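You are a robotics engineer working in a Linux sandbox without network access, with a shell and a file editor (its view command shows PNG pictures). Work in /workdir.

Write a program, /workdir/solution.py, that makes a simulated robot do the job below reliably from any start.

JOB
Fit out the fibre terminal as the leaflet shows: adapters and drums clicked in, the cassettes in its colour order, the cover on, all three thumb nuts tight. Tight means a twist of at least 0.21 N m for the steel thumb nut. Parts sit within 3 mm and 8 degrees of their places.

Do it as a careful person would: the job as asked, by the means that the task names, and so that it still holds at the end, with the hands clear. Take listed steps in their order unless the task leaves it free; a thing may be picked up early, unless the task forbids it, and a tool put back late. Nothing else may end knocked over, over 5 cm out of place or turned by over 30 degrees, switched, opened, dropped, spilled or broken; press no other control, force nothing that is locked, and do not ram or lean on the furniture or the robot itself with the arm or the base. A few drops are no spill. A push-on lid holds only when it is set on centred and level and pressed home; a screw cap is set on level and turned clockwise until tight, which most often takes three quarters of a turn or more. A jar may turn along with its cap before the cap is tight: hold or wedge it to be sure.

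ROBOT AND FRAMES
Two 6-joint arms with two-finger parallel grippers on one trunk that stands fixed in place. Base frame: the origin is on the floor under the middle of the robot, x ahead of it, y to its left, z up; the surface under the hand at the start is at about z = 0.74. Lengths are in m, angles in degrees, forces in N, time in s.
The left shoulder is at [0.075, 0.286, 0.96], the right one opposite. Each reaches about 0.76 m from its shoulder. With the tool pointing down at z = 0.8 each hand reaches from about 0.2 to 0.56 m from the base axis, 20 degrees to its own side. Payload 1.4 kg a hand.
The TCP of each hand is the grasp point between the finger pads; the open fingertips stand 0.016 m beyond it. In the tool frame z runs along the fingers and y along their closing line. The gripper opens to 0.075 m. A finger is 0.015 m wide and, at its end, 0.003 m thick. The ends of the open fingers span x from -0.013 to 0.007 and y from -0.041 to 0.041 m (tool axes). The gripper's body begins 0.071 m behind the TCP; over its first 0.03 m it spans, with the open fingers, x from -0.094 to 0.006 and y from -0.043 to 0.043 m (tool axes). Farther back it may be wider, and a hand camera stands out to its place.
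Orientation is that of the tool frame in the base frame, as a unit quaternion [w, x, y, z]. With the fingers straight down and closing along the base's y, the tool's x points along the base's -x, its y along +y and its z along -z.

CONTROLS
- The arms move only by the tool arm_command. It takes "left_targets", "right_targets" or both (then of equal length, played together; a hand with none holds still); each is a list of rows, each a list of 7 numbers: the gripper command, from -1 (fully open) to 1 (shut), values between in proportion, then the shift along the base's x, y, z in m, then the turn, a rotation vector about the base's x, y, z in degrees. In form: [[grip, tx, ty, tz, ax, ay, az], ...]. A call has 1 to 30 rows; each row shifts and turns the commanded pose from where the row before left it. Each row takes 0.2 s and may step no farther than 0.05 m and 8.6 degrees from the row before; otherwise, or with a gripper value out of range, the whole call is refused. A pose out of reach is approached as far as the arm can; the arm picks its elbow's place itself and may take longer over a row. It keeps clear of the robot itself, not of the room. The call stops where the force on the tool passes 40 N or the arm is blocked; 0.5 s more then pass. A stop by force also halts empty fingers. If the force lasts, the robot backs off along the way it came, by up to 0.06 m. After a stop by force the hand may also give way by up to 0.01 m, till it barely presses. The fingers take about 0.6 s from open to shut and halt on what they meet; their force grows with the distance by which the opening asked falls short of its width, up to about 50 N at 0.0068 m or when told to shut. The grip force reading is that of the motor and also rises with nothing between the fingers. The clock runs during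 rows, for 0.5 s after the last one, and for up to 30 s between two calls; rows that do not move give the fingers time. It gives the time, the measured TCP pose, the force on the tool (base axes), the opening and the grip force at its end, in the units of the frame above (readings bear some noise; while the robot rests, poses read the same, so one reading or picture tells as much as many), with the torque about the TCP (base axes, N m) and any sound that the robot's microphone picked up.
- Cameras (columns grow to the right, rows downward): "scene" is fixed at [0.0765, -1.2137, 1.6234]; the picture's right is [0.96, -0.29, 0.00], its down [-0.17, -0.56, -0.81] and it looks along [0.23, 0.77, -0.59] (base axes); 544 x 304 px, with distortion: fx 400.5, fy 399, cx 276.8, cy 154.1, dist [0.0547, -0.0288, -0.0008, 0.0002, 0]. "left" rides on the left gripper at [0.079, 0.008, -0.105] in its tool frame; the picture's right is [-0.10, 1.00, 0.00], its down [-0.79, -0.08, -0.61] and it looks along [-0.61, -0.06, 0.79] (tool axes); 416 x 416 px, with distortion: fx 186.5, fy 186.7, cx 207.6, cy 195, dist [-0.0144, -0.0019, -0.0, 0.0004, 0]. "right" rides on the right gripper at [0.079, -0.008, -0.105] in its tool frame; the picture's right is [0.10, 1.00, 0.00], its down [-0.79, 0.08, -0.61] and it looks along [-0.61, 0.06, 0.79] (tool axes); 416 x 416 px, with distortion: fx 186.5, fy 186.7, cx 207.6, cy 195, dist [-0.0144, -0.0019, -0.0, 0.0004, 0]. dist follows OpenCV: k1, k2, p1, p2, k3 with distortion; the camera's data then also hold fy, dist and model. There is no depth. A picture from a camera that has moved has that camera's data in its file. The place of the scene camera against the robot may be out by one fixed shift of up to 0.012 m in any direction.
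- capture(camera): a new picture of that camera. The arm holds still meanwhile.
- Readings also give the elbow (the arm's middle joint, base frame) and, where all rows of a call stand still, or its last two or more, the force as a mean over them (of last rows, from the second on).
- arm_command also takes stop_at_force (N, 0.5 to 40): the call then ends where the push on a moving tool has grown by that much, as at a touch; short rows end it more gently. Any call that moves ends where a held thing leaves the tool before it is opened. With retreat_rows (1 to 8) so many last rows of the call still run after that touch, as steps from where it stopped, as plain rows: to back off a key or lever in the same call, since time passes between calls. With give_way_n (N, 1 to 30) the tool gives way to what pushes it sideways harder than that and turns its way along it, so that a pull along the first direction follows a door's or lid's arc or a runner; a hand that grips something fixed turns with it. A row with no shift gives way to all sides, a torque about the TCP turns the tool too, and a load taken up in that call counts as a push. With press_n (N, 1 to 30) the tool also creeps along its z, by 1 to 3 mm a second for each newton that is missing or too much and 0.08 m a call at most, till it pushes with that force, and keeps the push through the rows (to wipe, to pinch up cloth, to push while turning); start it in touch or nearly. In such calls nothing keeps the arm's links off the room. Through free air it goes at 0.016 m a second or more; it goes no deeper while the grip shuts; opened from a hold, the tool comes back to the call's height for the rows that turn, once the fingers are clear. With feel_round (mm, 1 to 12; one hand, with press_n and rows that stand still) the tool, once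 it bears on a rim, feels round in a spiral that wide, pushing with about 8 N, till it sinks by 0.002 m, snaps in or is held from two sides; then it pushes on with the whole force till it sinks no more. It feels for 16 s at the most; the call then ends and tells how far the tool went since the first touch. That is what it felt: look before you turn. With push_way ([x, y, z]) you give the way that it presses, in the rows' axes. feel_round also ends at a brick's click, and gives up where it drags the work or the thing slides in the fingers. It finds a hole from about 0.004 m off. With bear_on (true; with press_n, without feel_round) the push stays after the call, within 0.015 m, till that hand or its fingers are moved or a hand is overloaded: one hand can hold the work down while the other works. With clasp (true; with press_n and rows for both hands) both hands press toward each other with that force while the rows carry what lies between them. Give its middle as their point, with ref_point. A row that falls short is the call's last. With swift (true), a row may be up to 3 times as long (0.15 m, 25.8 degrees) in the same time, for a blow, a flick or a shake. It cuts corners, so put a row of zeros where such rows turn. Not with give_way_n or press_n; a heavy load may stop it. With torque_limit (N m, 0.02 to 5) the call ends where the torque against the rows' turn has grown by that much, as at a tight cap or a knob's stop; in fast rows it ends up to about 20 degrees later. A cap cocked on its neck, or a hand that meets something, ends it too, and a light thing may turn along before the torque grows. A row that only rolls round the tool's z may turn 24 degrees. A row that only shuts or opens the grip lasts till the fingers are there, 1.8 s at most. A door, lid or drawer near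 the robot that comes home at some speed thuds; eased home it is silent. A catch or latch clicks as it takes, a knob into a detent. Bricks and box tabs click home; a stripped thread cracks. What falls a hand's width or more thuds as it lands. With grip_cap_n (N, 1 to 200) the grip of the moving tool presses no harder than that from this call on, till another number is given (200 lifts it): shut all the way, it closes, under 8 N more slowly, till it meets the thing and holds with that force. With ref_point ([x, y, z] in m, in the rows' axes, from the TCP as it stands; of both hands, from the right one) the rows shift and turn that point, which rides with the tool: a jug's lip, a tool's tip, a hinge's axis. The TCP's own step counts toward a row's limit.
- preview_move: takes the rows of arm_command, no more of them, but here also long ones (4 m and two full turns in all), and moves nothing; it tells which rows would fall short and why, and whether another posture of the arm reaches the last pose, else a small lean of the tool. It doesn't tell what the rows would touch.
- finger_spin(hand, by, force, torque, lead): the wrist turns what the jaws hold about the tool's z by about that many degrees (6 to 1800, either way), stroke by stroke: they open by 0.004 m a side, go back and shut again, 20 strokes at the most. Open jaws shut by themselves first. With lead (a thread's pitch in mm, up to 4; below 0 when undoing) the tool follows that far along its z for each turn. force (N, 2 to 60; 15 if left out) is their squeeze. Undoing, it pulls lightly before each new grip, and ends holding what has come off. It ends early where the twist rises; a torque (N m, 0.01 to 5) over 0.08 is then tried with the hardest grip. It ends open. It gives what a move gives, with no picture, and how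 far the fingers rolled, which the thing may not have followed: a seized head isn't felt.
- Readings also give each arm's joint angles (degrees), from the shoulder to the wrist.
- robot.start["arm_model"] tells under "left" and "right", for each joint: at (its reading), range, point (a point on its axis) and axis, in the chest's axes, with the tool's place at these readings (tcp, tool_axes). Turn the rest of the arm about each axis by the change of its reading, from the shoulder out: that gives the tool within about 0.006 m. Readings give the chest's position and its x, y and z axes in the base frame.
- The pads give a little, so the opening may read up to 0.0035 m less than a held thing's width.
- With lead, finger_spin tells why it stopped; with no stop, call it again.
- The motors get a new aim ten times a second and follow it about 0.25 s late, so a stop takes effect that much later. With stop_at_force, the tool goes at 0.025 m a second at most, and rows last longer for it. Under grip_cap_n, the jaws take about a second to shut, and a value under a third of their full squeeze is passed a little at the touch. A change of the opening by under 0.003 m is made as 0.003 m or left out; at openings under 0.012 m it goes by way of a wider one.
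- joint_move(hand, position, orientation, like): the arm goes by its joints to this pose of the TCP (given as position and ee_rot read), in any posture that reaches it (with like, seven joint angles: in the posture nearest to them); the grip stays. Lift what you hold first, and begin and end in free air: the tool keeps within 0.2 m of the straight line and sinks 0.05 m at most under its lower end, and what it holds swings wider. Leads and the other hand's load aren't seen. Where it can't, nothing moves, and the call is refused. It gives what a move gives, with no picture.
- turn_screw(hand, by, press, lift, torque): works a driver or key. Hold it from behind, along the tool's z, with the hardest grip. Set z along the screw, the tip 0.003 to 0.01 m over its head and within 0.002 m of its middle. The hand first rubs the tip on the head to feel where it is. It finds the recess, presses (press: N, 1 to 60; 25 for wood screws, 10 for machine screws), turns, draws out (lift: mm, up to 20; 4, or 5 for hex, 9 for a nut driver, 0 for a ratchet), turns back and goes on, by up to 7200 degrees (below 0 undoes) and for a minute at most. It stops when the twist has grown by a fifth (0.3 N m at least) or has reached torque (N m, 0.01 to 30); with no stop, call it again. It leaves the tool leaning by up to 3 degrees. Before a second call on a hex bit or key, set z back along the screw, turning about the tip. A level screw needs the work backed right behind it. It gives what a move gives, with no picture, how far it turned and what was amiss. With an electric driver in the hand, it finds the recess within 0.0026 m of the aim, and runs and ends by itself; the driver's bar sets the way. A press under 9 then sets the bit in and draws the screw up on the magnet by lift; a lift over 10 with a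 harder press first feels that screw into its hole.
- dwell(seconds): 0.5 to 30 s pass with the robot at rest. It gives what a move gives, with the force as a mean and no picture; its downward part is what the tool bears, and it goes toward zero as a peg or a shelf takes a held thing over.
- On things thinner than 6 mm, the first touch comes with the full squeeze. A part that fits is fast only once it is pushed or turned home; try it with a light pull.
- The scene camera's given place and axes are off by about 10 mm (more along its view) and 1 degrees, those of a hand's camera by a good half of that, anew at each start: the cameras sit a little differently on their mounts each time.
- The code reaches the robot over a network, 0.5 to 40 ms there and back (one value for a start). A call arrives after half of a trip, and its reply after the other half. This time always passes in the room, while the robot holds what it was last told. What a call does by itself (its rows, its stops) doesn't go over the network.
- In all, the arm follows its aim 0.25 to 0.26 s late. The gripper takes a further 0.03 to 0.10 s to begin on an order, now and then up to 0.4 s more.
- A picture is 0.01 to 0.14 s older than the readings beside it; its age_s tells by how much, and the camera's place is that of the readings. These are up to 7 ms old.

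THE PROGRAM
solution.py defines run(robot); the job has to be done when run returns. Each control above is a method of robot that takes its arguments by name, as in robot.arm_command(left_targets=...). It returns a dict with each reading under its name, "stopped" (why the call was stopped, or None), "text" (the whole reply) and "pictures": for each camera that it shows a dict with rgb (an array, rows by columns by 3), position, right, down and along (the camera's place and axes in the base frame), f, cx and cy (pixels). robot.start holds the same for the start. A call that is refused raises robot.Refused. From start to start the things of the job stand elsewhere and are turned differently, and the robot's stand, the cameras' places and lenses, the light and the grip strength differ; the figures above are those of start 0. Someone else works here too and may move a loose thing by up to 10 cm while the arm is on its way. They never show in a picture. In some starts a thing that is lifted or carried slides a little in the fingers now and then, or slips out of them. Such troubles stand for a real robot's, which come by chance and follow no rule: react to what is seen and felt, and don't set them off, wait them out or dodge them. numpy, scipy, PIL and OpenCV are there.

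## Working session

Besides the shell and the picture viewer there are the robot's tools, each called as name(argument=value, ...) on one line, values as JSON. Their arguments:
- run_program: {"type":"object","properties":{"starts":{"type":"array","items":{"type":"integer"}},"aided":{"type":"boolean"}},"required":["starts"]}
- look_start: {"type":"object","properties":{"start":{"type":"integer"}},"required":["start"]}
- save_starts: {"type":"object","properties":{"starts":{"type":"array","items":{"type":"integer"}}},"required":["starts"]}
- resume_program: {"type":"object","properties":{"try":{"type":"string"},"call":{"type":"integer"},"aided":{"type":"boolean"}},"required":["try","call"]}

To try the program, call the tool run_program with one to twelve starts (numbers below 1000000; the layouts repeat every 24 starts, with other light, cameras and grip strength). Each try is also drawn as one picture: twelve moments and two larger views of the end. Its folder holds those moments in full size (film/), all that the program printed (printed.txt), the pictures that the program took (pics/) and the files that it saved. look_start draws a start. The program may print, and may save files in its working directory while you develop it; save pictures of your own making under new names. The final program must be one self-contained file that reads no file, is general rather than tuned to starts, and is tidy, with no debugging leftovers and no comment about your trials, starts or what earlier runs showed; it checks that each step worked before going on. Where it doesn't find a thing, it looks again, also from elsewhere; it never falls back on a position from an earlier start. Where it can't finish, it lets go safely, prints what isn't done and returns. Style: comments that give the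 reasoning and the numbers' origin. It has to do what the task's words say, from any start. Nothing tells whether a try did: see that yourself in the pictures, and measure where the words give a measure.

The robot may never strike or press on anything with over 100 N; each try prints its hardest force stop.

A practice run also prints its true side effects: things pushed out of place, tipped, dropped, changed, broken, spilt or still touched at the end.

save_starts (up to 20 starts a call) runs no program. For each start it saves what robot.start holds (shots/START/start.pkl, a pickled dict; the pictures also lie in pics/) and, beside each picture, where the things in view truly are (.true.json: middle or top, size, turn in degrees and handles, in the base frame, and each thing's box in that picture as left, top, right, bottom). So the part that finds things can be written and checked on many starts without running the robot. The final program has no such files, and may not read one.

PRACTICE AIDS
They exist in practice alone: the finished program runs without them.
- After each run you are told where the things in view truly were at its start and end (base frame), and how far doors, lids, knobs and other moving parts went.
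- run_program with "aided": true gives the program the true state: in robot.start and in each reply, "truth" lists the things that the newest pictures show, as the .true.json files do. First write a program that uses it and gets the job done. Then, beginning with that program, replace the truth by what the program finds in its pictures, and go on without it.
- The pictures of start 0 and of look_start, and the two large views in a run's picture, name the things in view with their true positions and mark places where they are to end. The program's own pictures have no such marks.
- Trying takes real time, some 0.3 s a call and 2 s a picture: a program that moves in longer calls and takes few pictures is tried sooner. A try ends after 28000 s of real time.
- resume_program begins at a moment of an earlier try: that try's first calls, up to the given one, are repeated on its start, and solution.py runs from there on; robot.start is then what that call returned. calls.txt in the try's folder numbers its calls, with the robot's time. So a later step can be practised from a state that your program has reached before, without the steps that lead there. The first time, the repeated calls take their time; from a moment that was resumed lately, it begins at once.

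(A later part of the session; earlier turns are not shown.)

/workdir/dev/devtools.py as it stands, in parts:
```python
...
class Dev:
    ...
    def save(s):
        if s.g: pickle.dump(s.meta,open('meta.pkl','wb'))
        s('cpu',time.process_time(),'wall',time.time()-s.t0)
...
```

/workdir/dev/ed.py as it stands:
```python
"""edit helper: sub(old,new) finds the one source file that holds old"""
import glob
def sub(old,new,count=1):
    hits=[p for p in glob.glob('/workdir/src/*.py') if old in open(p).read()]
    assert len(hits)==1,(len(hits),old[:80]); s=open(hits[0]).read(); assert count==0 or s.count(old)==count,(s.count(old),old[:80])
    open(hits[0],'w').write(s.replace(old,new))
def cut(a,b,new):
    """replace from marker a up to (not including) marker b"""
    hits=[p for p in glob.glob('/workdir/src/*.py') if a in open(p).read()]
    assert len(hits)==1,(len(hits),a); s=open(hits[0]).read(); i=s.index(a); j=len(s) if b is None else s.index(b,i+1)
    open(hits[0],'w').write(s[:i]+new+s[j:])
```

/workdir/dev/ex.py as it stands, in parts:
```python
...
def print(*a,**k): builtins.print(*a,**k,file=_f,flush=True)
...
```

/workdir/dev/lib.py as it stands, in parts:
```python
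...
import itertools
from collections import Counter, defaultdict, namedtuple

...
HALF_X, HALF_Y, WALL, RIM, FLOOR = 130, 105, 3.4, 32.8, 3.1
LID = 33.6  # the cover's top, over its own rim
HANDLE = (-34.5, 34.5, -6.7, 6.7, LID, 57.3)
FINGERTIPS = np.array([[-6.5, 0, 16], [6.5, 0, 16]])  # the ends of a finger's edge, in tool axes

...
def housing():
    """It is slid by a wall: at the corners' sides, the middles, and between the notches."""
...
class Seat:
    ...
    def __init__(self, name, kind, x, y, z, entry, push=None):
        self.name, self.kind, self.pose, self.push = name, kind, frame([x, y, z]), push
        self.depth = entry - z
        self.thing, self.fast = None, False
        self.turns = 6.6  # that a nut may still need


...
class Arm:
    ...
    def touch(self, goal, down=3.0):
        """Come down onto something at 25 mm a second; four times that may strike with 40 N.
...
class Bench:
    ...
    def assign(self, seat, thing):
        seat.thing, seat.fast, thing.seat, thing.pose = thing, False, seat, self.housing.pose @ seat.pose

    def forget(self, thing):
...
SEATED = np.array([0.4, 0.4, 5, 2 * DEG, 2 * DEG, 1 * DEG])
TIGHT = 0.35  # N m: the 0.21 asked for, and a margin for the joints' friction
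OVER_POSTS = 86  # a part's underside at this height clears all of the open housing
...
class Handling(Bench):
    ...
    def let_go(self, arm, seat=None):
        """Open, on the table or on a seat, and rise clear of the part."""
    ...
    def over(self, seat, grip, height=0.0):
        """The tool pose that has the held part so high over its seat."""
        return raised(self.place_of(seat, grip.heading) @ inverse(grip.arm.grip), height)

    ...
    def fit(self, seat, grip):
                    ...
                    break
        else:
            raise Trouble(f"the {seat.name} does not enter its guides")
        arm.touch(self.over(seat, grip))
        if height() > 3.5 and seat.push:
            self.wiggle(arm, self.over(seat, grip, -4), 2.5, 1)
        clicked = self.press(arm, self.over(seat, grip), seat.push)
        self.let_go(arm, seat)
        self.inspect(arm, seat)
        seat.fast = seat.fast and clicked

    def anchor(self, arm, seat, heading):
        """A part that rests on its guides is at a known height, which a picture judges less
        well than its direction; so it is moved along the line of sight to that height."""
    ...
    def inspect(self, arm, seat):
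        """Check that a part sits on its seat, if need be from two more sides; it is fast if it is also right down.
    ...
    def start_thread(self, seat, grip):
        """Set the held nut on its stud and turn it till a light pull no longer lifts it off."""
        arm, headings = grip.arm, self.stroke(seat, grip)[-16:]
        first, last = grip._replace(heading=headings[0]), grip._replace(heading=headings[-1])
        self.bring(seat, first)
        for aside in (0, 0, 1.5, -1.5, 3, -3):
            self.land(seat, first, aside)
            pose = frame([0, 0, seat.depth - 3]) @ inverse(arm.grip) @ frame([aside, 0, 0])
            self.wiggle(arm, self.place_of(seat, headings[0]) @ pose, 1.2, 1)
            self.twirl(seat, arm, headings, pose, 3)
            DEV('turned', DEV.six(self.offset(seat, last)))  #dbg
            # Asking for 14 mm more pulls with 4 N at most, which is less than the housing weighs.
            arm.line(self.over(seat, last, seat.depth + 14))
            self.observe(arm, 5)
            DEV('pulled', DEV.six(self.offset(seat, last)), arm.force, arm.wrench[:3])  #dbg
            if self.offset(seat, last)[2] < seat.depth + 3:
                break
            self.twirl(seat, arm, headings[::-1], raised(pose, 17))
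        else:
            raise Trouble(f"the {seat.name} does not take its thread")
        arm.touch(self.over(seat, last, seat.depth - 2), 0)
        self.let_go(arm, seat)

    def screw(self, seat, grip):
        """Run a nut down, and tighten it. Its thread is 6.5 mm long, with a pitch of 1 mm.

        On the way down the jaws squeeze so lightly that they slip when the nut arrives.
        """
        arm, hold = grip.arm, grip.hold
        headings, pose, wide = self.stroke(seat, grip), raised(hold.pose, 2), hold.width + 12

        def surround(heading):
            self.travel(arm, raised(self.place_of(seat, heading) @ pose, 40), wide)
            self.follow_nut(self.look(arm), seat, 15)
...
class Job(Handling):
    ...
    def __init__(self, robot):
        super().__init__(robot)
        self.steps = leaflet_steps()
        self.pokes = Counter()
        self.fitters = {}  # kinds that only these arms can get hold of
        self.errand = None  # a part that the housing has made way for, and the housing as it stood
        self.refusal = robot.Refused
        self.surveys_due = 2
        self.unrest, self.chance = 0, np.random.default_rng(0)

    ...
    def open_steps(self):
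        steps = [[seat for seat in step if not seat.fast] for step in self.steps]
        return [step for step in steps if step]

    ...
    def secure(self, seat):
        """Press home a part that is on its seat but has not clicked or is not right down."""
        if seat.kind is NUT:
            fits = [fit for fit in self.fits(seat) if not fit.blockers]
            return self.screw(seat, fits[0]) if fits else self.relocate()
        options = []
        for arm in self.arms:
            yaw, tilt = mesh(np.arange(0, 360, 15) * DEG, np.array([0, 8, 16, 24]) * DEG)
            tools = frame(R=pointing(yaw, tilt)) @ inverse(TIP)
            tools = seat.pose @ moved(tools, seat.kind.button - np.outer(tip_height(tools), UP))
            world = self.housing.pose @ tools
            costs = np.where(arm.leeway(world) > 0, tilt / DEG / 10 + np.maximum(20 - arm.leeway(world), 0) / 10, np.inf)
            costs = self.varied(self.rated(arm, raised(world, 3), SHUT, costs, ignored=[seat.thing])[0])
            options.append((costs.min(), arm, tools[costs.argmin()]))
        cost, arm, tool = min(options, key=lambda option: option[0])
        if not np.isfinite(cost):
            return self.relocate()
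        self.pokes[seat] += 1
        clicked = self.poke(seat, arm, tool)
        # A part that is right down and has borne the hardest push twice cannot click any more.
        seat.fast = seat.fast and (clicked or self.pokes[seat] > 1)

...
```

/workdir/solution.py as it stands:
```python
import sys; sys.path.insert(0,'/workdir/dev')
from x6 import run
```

```bash
cd /workdir; cat dev/devtools.py; cat dev/x5.py; cat dev/x6.py; cat dev/sm
```

```text
import os, pickle, time, traceback, numpy as np, builtins
np.set_printoptions(precision=1,suppress=True,linewidth=190)
class Dev:
    def __init__(s):
        live='/runs/' in os.getcwd() or os.path.exists('.link')
        s.f=open('log.txt','w') if live else None; s.g=open('calls.log','w') if live else None
        s.meta=[]; s.t0=time.time(); s.truth=None; s.clock=0; s.n=0; s.hook=lambda job: None; s.nut=lambda *a: None; s.saved=0
    def __call__(s,*a):
        builtins.print(f'[{s.clock:.0f}s c{s.n} p{len(s.meta)-1}]',*[round(float(x),2) if isinstance(x,(float,np.floating)) else x for x in a],file=s.f,flush=True)
    def shot(s,shot):
        shot.index=len(s.meta); s.meta.append(dict(balance=shot.arm.balance,truth=s.truth,scene=s.scene(),arm=shot.arm.name,q=shot.q,opening=shot.opening,focal=shot.focal,centre=shot.centre,lens=shot.lens,mount=shot.arm.mount,offsets=shot.arm.offsets,fits=[],time=s.clock,clutter=None,table=shot.arm.table_colour))
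        if s.g and len(s.meta)%25==0: pickle.dump(s.meta,open('meta.pkl','wb'))
    def scene(s):
        j=getattr(s,'J',None); return j and dict(H=j.housing.pose,things=[(t.kind.name,t.pose,t.seat and t.seat.name,t.held) for t in j.things],fixtures=[(t.kind.name,t.pose) for t in j.fixtures],table=j.table)
    def fit(s,shot,name,pose,share,tag=''):
        if hasattr(shot,'index') and s.meta: s.meta[shot.index]['fits'].append((name,np.linalg.inv(shot.pose)@pose,share,tag)); s.meta[shot.index].update(mount=shot.arm.mount,offsets=shot.arm.offsets,table=shot.arm.table_colour)
    def six(s,v): return np.r_[v[:3],np.degrees(v[3:])]
    def xyw(s,T): return np.array([T[0,3],T[1,3],np.degrees(np.arctan2(T[1,0],T[0,0])),T[2,3],np.degrees(np.arccos(min(1,T[2,2])))]).round().astype(int)
    def stock(s,kind,score,pose,sure): s('stock',kind.name,score,sure,s.xyw(pose))
    def rest(s,kind,rated): pass
    def crash(s): s('CRASH',traceback.format_exc())
    def job(s,job): s.J=job; s.hook(job)
    def height(s,job,shot,seat):
        import lib; S=job.place_of(seat,0); P,sh=shot.search(lib.NUT.shape,lib.raised(S,lib.span(5,1)[:,None]+4),lib.SEATED); s.fit(shot,lib.NUT.name,P,sh,'nut'); s('height',s.six(lib.step_to(S,P))[2],sh)
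    def truly(s,job,arm):
        "estimated and true place of the held part's middle in the housing's axes, turned to the hand's heading"
        import lib
        if not s.truth: return
        L=s.truth if isinstance(s.truth,list) else s.truth.get('things',[]); k=arm.thing.kind
        H=next((t for t in L if 'housing' in t['name']),None); key={'blue adapter':'single','green adapter':'twin'}.get(k.name,k.name.split()[0] if 'cass' in k.name else k.name.split()[-1])
        mid=lib.apply(arm.load,[0,0,k.height/2]); C=[t for t in L if key in t['name'] and ('cass' in t['name'])==('cass' in k.name)]
        if not H or not C: return
        t=min(C,key=lambda t:np.linalg.norm(np.multiply(t['centre'],1e3)-lib.TABLE-mid)); c=np.multiply(t['centre'],1e3)-lib.TABLE
        if np.linalg.norm(c-mid)>40: return
        w=lib.yaw_of(job.housing.pose); w=w+lib.wrapped(np.radians(H['yaw'])-w,np.pi); Ht=lib.flat(H['centre'][0]*1e3,H['centre'][1]*1e3,w)
        e=lib.apply(lib.inverse(job.housing.pose),mid)-lib.apply(lib.inverse(Ht),c); h=lib.yaw_of(lib.inverse(job.housing.pose)@arm.tool)
        s('truly',k.name,e@lib.rot(2,h),'tilt',t['tilt'],'est',np.degrees(np.arccos(min(1,(lib.inverse(job.housing.pose)@arm.load)[2,2]))))
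    def watch(s,robot):
        class W:
            start=robot.start; Refused=robot.Refused
            def __getattr__(w,k):
                def f(**kw):
                    r=getattr(robot,k)(**kw); s.clock=r.get('time',s.clock); s.truth=r.get('truth',s.truth); s.last=r; s.n+=1
                    h=next((n for n in('left','right') if n+'_targets' in kw or n in(kw.get('hand'),kw.get('camera'))),'left'); rows=np.array(kw.get(h+'_targets',[[0]*7]))
                    extra=[l[:200] for l in r['text'].splitlines() if not l.startswith(('left','right','chest','time','stops so','truth'))] if k!='capture' else ''
                    if s.g and k!='capture': builtins.print(s.n,f'{s.clock:.1f}',k[:3],h[0],len(rows),f'g{rows[-1,0]:.2f}',rows[:,1:4].sum(0)*1e3,rows[:,4:].sum(0),{a:b for a,b in kw.items() if np.isscalar(b) and a not in('hand','camera')} or '','>',np.array(r[h+'_position'])*1e3-[0,0,740],r[h+'_contact_force'],r[h+'_moment'],round(r[h+'_grip_width']*1e3,1),r[h+'_grasp_force'],extra or '',file=s.g,flush=True)
                    for l in extra:
                        if l.startswith('heard') and 'snap' not in l: s('HEARD',l)
                    return r
                return f
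        s.truth=robot.start.get('truth'); return W()
    def save(s):
        if s.g: pickle.dump(s.meta,open('meta.pkl','wb'))
        s('cpu',time.process_time(),'wall',time.time()-s.t0)
DEV=Dev()
from lib import *; import lib,os
N=int(os.getcwd().split('start')[-1].split('/')[0]) if 'start' in os.getcwd() else 0
PART={**dict.fromkeys([144,147,148,152],slice(0,2)),**dict.fromkeys([149,158,159,162],slice(7,9)),**dict.fromkeys([168,171,172,163,192],slice(9,11))}
CAP=620; cnt=[0]
def nut(job,seat,grip,surround,turn,start,tight):
    arm,hold=grip.arm,grip.hold; pose=raised(hold.pose,2); DEV('TEST',seat.name,tight)
    if not tight: return
    cnt[0]+=1; surround(start); arm.jaws(SHUT,grip_cap_n=200); h=lambda: yaw_of(inverse(job.place_of(seat,start))@arm.tool@inverse(pose))
    for tw in [0,100,200,200,300,300,400,400,0]+[500,500,650,650,800,800,1000,1000,1300,1300,0]*(N%2 and cnt[0]==1):
        t=job.place_of(seat,start+h())@pose; arm.goal=t; a=arm.aim_for(t,(0,0,0),-tw); arm.play([a,a])
        DEV('twist',tw,round(h()/DEG,2),'moment',arm.moment[2],'w',arm.wrench[[0,1,2,5]])
    arm.jaws(hold.width+12)
def hook(job):
    if N in PART: job.steps=job.steps[PART[N]]
    adv=job.advance
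    def advance(s):
        if DEV.clock>CAP: raise KeyboardInterrupt
        adv(s)
    job.advance=advance; job.finish=lambda: None
def run(robot):
    DEV.hook=hook; DEV.nut=nut; lib.print=lambda *a: None
    try: lib.run(robot)
    except KeyboardInterrupt: DEV.save()
    print([s.name for s in sum(DEV.J.open_steps(),[])])
from lib import *; import lib,os
N=int(os.getcwd().split('start')[-1].split('/')[0]) if 'start' in os.getcwd() else 0
rng=np.random.default_rng(N)
A,C=(216,220,224,235),(219,231); CAP=300 if N==240 else 900
def nut(job,seat,grip,surround,turn,start,tight):
    arm,hold=grip.arm,grip.hold; pose=raised(hold.pose,2); DEV('TEST',seat.name,tight)
    if not tight: return
    surround(start); arm.jaws(SHUT,grip_cap_n=200); h=lambda: yaw_of(inverse(job.place_of(seat,start))@arm.tool@inverse(pose)); arm.line(arm.goal,22,stride=12)
    for tw in [0,200,200,400,400,0,600,600,800,800,1000,1000,1300,1300,1600,1600,0]:
        t=job.place_of(seat,start+h())@pose; arm.goal=t; a=arm.aim_for(t,(0,0,-22),-tw); arm.play([a,a])
        DEV('twist',tw,round(h()/DEG,2),'moment',arm.moment[2],'w',arm.wrench[[0,1,2,5]])
    arm.line(arm.goal,stride=12); arm.jaws(hold.width+12)
def drop(job,kind,seats):
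    opts=[(p.cost,t,p) for t in job.loose if t.kind is kind for p in job.picks(t) if not p.blockers and p.hold.tilt<=28 and not p.hold.rough]
    seat=rng.choice([s for s in seats if s.kind is kind]); mode=rng.choice(['guide','above','far'],p=[.3,.25,.45]); best=None
    for k in range(30):
        off=rng.normal(0,1.5,2) if mode!='far' and k<1 else rng.uniform(-90,90,2)*[1,.7]-seat.pose[:2,3]*.8
        near=mode!='far' and k<1
        z=seat.pose[2,3]+seat.depth+6 if near and mode=='guide' else max(OVER_POSTS,seat.pose[2,3]+seat.depth+22) if near else CROSSING
        for c,t,p in sorted(opts,key=lambda o:o[0]):
            P=job.housing.pose@flat(*(seat.pose[:2,3]+off),0 if near else rng.uniform(0,6.3),z)@p.hold.poses; l=p.arm.leeway(P)
            if l.max()>8: best=t,p,P[l.argmax()]@inverse(p.hold.pose); break
        if best: break
    if not best: return
    t,p,P=best; arm=p.arm; job.take(t,p); job.travel(arm,raised(P@inverse(arm.grip),30))
    if near:
        L=inverse(job.housing.pose)@P; job.observe(arm,15); arm.settle(job.housing.pose@L@inverse(arm.grip),tries=2)
    else: arm.line(P@inverse(arm.grip))
    place=arm.load; arm.jaws(min(p.hold.width+25,75)); arm.thing=None; arm.weight=0; job.forget(t)
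    DEV('DROP',kind.name,'|',mode if near else 'far','|',*place[:3,3])
    for turn in (0,60,-60): job.look_at(arm,place[:3,3]*[1,1,0]+15*UP,230+100*(kind is COVER),turn)
    if kind is COVER: raise KeyboardInterrupt
def hook(job):
    seats=sum(job.steps,[]); work=job.work; adv=job.advance
    def advance(s):
        if DEV.clock>CAP-60: raise KeyboardInterrupt
        adv(s)
    job.advance=advance; job.finish=lambda: None
    def w():
        if N in A: job.steps=job.steps[2:8]; work(); todo=[NUT,NUT,GROMMET,GROMMET]
        elif N in C: job.steps=[job.steps[1],job.steps[7][:1],job.steps[9],job.steps[10][:1]]; work(); todo=[NUT,NUT]; seats[:]=seats[-2:]
        else: job.get_bearings(); todo=list(rng.permutation([TWIN,TWIN,SINGLE,NUT,NUT,CAPSULE,DRUM,DRUM,GROMMET,GROMMET]))+list(rng.permutation([SPLITTER,*CASSETTES[N%2::2]]))+[COVER]; todo=todo if N%3 else todo[-4:-1]+todo[:-4]+[COVER]
        for kind in todo:
            if DEV.clock<CAP-50 and job.attempt(job.recover): job.attempt(lambda: drop(job,kind,seats))
    job.work=w
def run(robot):
    DEV.hook=hook; DEV.nut=nut; lib.print=lambda *a: None
    try: lib.run(robot)
    except KeyboardInterrupt: DEV.save()
#!/bin/bash
# sm RUNDIR... : the plan and the troubles
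for d in "$@"; do echo "== $d"; grep -E "PLAN|TROUBLE|HEARD|CRASH|Error|INSPECT|TEST|cannot" /workdir/runs/$d/log.txt | sed -E 's/ +/ /g; s/\[ /[/g; s/ \]/]/g' | cut -c1-${W:-130}; done
```

```bash
cd /workdir/dev; cat > /tmp/e.py <<'EOF'
from ed import *
sub("""        self.turns = 6.6  # that a nut may still need
""","""        self.tries = 0  # to press or screw home what is on it
        self.turns = 6.6  # that a nut may still need
""")
sub("""        seat.thing, seat.fast, thing.seat, thing.pose = thing, False, seat, self.housing.pose @ seat.pose
""","""        seat.thing, seat.fast, seat.tries = thing, False, 0
        thing.seat, thing.pose = seat, self.housing.pose @ seat.pose
""")
sub("""        self.inspect(arm, seat)
        seat.fast = seat.fast and tight
""","""        self.inspect(arm, seat)
        # Pictures judge a nut's height to 3 mm only, so one that has twice been tight is taken to be down.
        seat.tries += tight
        seat.fast = tight and (seat.fast or seat.tries > 1)
""")
sub("""        self.pokes = Counter()
""","")
sub("""        self.pokes[seat] += 1
""","""        seat.tries += 1
""")
sub("(clicked or self.pokes[seat] > 1)","(clicked or seat.tries > 1)")
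sub("from collections import Counter, defaultdict, namedtuple","from collections import defaultdict, namedtuple")
sub("""        arm.touch(self.over(seat, last, seat.depth - 2), 0)
        self.let_go(arm, seat)
""","""        arm.touch(self.over(seat, last, seat.depth - 2), 0)
        self.let_go(arm, seat)
        seat.turns = THREAD
""")
sub("""        self.turns = 6.6  # that a nut may still need
""","""        self.turns = THREAD  # that a nut may still need
""")
sub("""LID = 33.6  # the cover's top, over its own rim
""","""LID = 33.6  # the cover's top, over its own rim
THREAD = 6.6  # turns of a nut on its stud, with a pitch of 1 mm
""")
sub('''"""Run a nut down, and tighten it. Its thread is 6.5 mm long, with a pitch of 1 mm.
''','''"""Run a nut down, and tighten it.
''')
sub("TIGHT = 0.35 ","TIGHT = 0.38 ")
EOF
PYTHONPATH=. python /tmp/e.py; ../build; grep -n "Counter" ../src/*; cat > x7.py <<'EOF'
from lib import *; import lib,os
N=int(os.getcwd().split('start')[-1].split('/')[0]) if 'start' in os.getcwd() else 0
CAP=260 if N==264 else 3000
def hook(job):
    adv=job.advance
    def advance(s):
        if DEV.clock>CAP: raise KeyboardInterrupt
        adv(s)
    job.advance=advance
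def run(robot):
    DEV.hook=hook; lib.print=lambda *a: None
    try: lib.run(robot)
    except KeyboardInterrupt: DEV.save()
    print(round(DEV.clock),[s.name for s in sum(DEV.J.open_steps(),[])])
EOF
echo "import sys; sys.path.insert(0,'/workdir/dev'); from x7 import run" > ../solution.py; export OMP_NUM_THREADS=1; time python mock.py 0 | tail -5; df -h /workdir | tail -1; du -sh ../runs
```

```text
0 11s s:spspl s:orcas s:grcas s:brcas s:drdru (6.1, 'stack nut', 16) [] 
/dev/vda        252G  3.9G   78G   5% /
2.2G	../runs
real	0m13.524s
user	0m11.761s
sys	0m0.357s
```

run_program(starts=[264], aided=true)

```text
start 264: the program ran to its end; ended at 273 s after 177 calls; force stops 0; side effects: none; picture: runs/021_start264/film.png
truly, at the start (base frame, m): terminal housing middle [0.488, -0.126, 0.777], turned -92.0 degrees; splitter cartridge middle [0.274, 0.298, 0.746], turned -131.0 degrees; blue splice cassette middle [0.378, 0.112, 0.744], turned -78.0 degrees; orange splice cassette middle [0.603, 0.083, 0.744], turned -146.0 degrees; green splice cassette middle [0.406, 0.239, 0.744], turned -73.0 degrees; brown splice cassette middle [0.537, 0.223, 0.744], turned -63.0 degrees; desiccant capsule middle [0.259, -0.522, 0.755], turned -138.0 degrees; cable grommet middle [0.296, -0.338, 0.751], turned 178.0 degrees; cable grommet middle [0.354, -0.348, 0.751], turned 82.0 degrees; cable grommet middle [0.271, -0.285, 0.751], turned -99.0 degrees; clear cover middle [0.511, -0.419, 0.768], turned -94.0 degrees; single adapter middle [0.295, 0.033, 0.753], turned -90.0 degrees; twin adapter middle [0.294, 0.134, 0.753], turned -102.0 degrees; twin adapter middle [0.295, 0.078, 0.753], turned -90.0 degrees; twin adapter middle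 [0.295, -0.008, 0.753], turned -90.0 degrees; twin adapter middle [0.327, -0.141, 0.745], turned -104.0 degrees
truly, at the end (base frame, m): terminal housing middle [0.487, -0.127, 0.777], turned -92.0 degrees; blue splice cassette middle [0.378, 0.112, 0.744], turned -78.0 degrees; orange splice cassette middle [0.603, 0.083, 0.744], turned -146.0 degrees; green splice cassette middle [0.406, 0.239, 0.744], turned -73.0 degrees; brown splice cassette middle [0.537, 0.223, 0.744], turned -63.0 degrees; desiccant capsule middle [0.259, -0.522, 0.755], turned -138.0 degrees; cable grommet middle [0.296, -0.338, 0.751], turned 178.0 degrees; cable grommet middle [0.354, -0.348, 0.751], turned 82.0 degrees; cable grommet middle [0.271, -0.285, 0.751], turned -99.0 degrees; clear cover middle [0.511, -0.419, 0.768], turned -94.0 degrees; single adapter middle [0.435, -0.049, 0.763], turned -92.0 degrees; twin adapter middle [0.294, 0.134, 0.753], turned -102.0 degrees; twin adapter middle [0.434, -0.081, 0.763], turned -92.0 degrees; twin adapter middle [0.295, -0.008, 0.753], turned -90.0 degrees; twin adapter middle [0.327, -0.141, 0.745], turned -104.0 degrees; slack drum middle [0.554, 0.377, 0.751], turned 179.0 degrees
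273 ['adapter 3', 'adapter 4', 'adapter 5', 'splitter', 'blue cassette', 'orange cassette', 'green cassette', 'brown cassette', 'stack nut', 'capsule', 'left drum', 'right drum', 'grommet 1', 'grommet 2', 'grommet 3', 'cover', 'left cover nut', 'right cover nut']
```

```bash
cd /workdir; cat solution.py; ls runs | tail -3; dev/sm 021_start264
```

```text
import sys; sys.path.insert(0,'/workdir/dev'); from x7 import run
020_start251
020_start253
021_start264
== 021_start264
[131s c91 p27] PLAN fit adapter 1 right 8 0.27 0.43
[215s c132 p34] INSPECT adapter 1 [-0. 0. 0.6 0.1 -0. 0.1] 0.92
[215s c132 p34] PLAN fit adapter 2 right 8 0.25 0.46
[268s c176 p42] INSPECT adapter 2 [-0.1 -0. 0.4 0.2 -0.2 -0.4] 0.92
```

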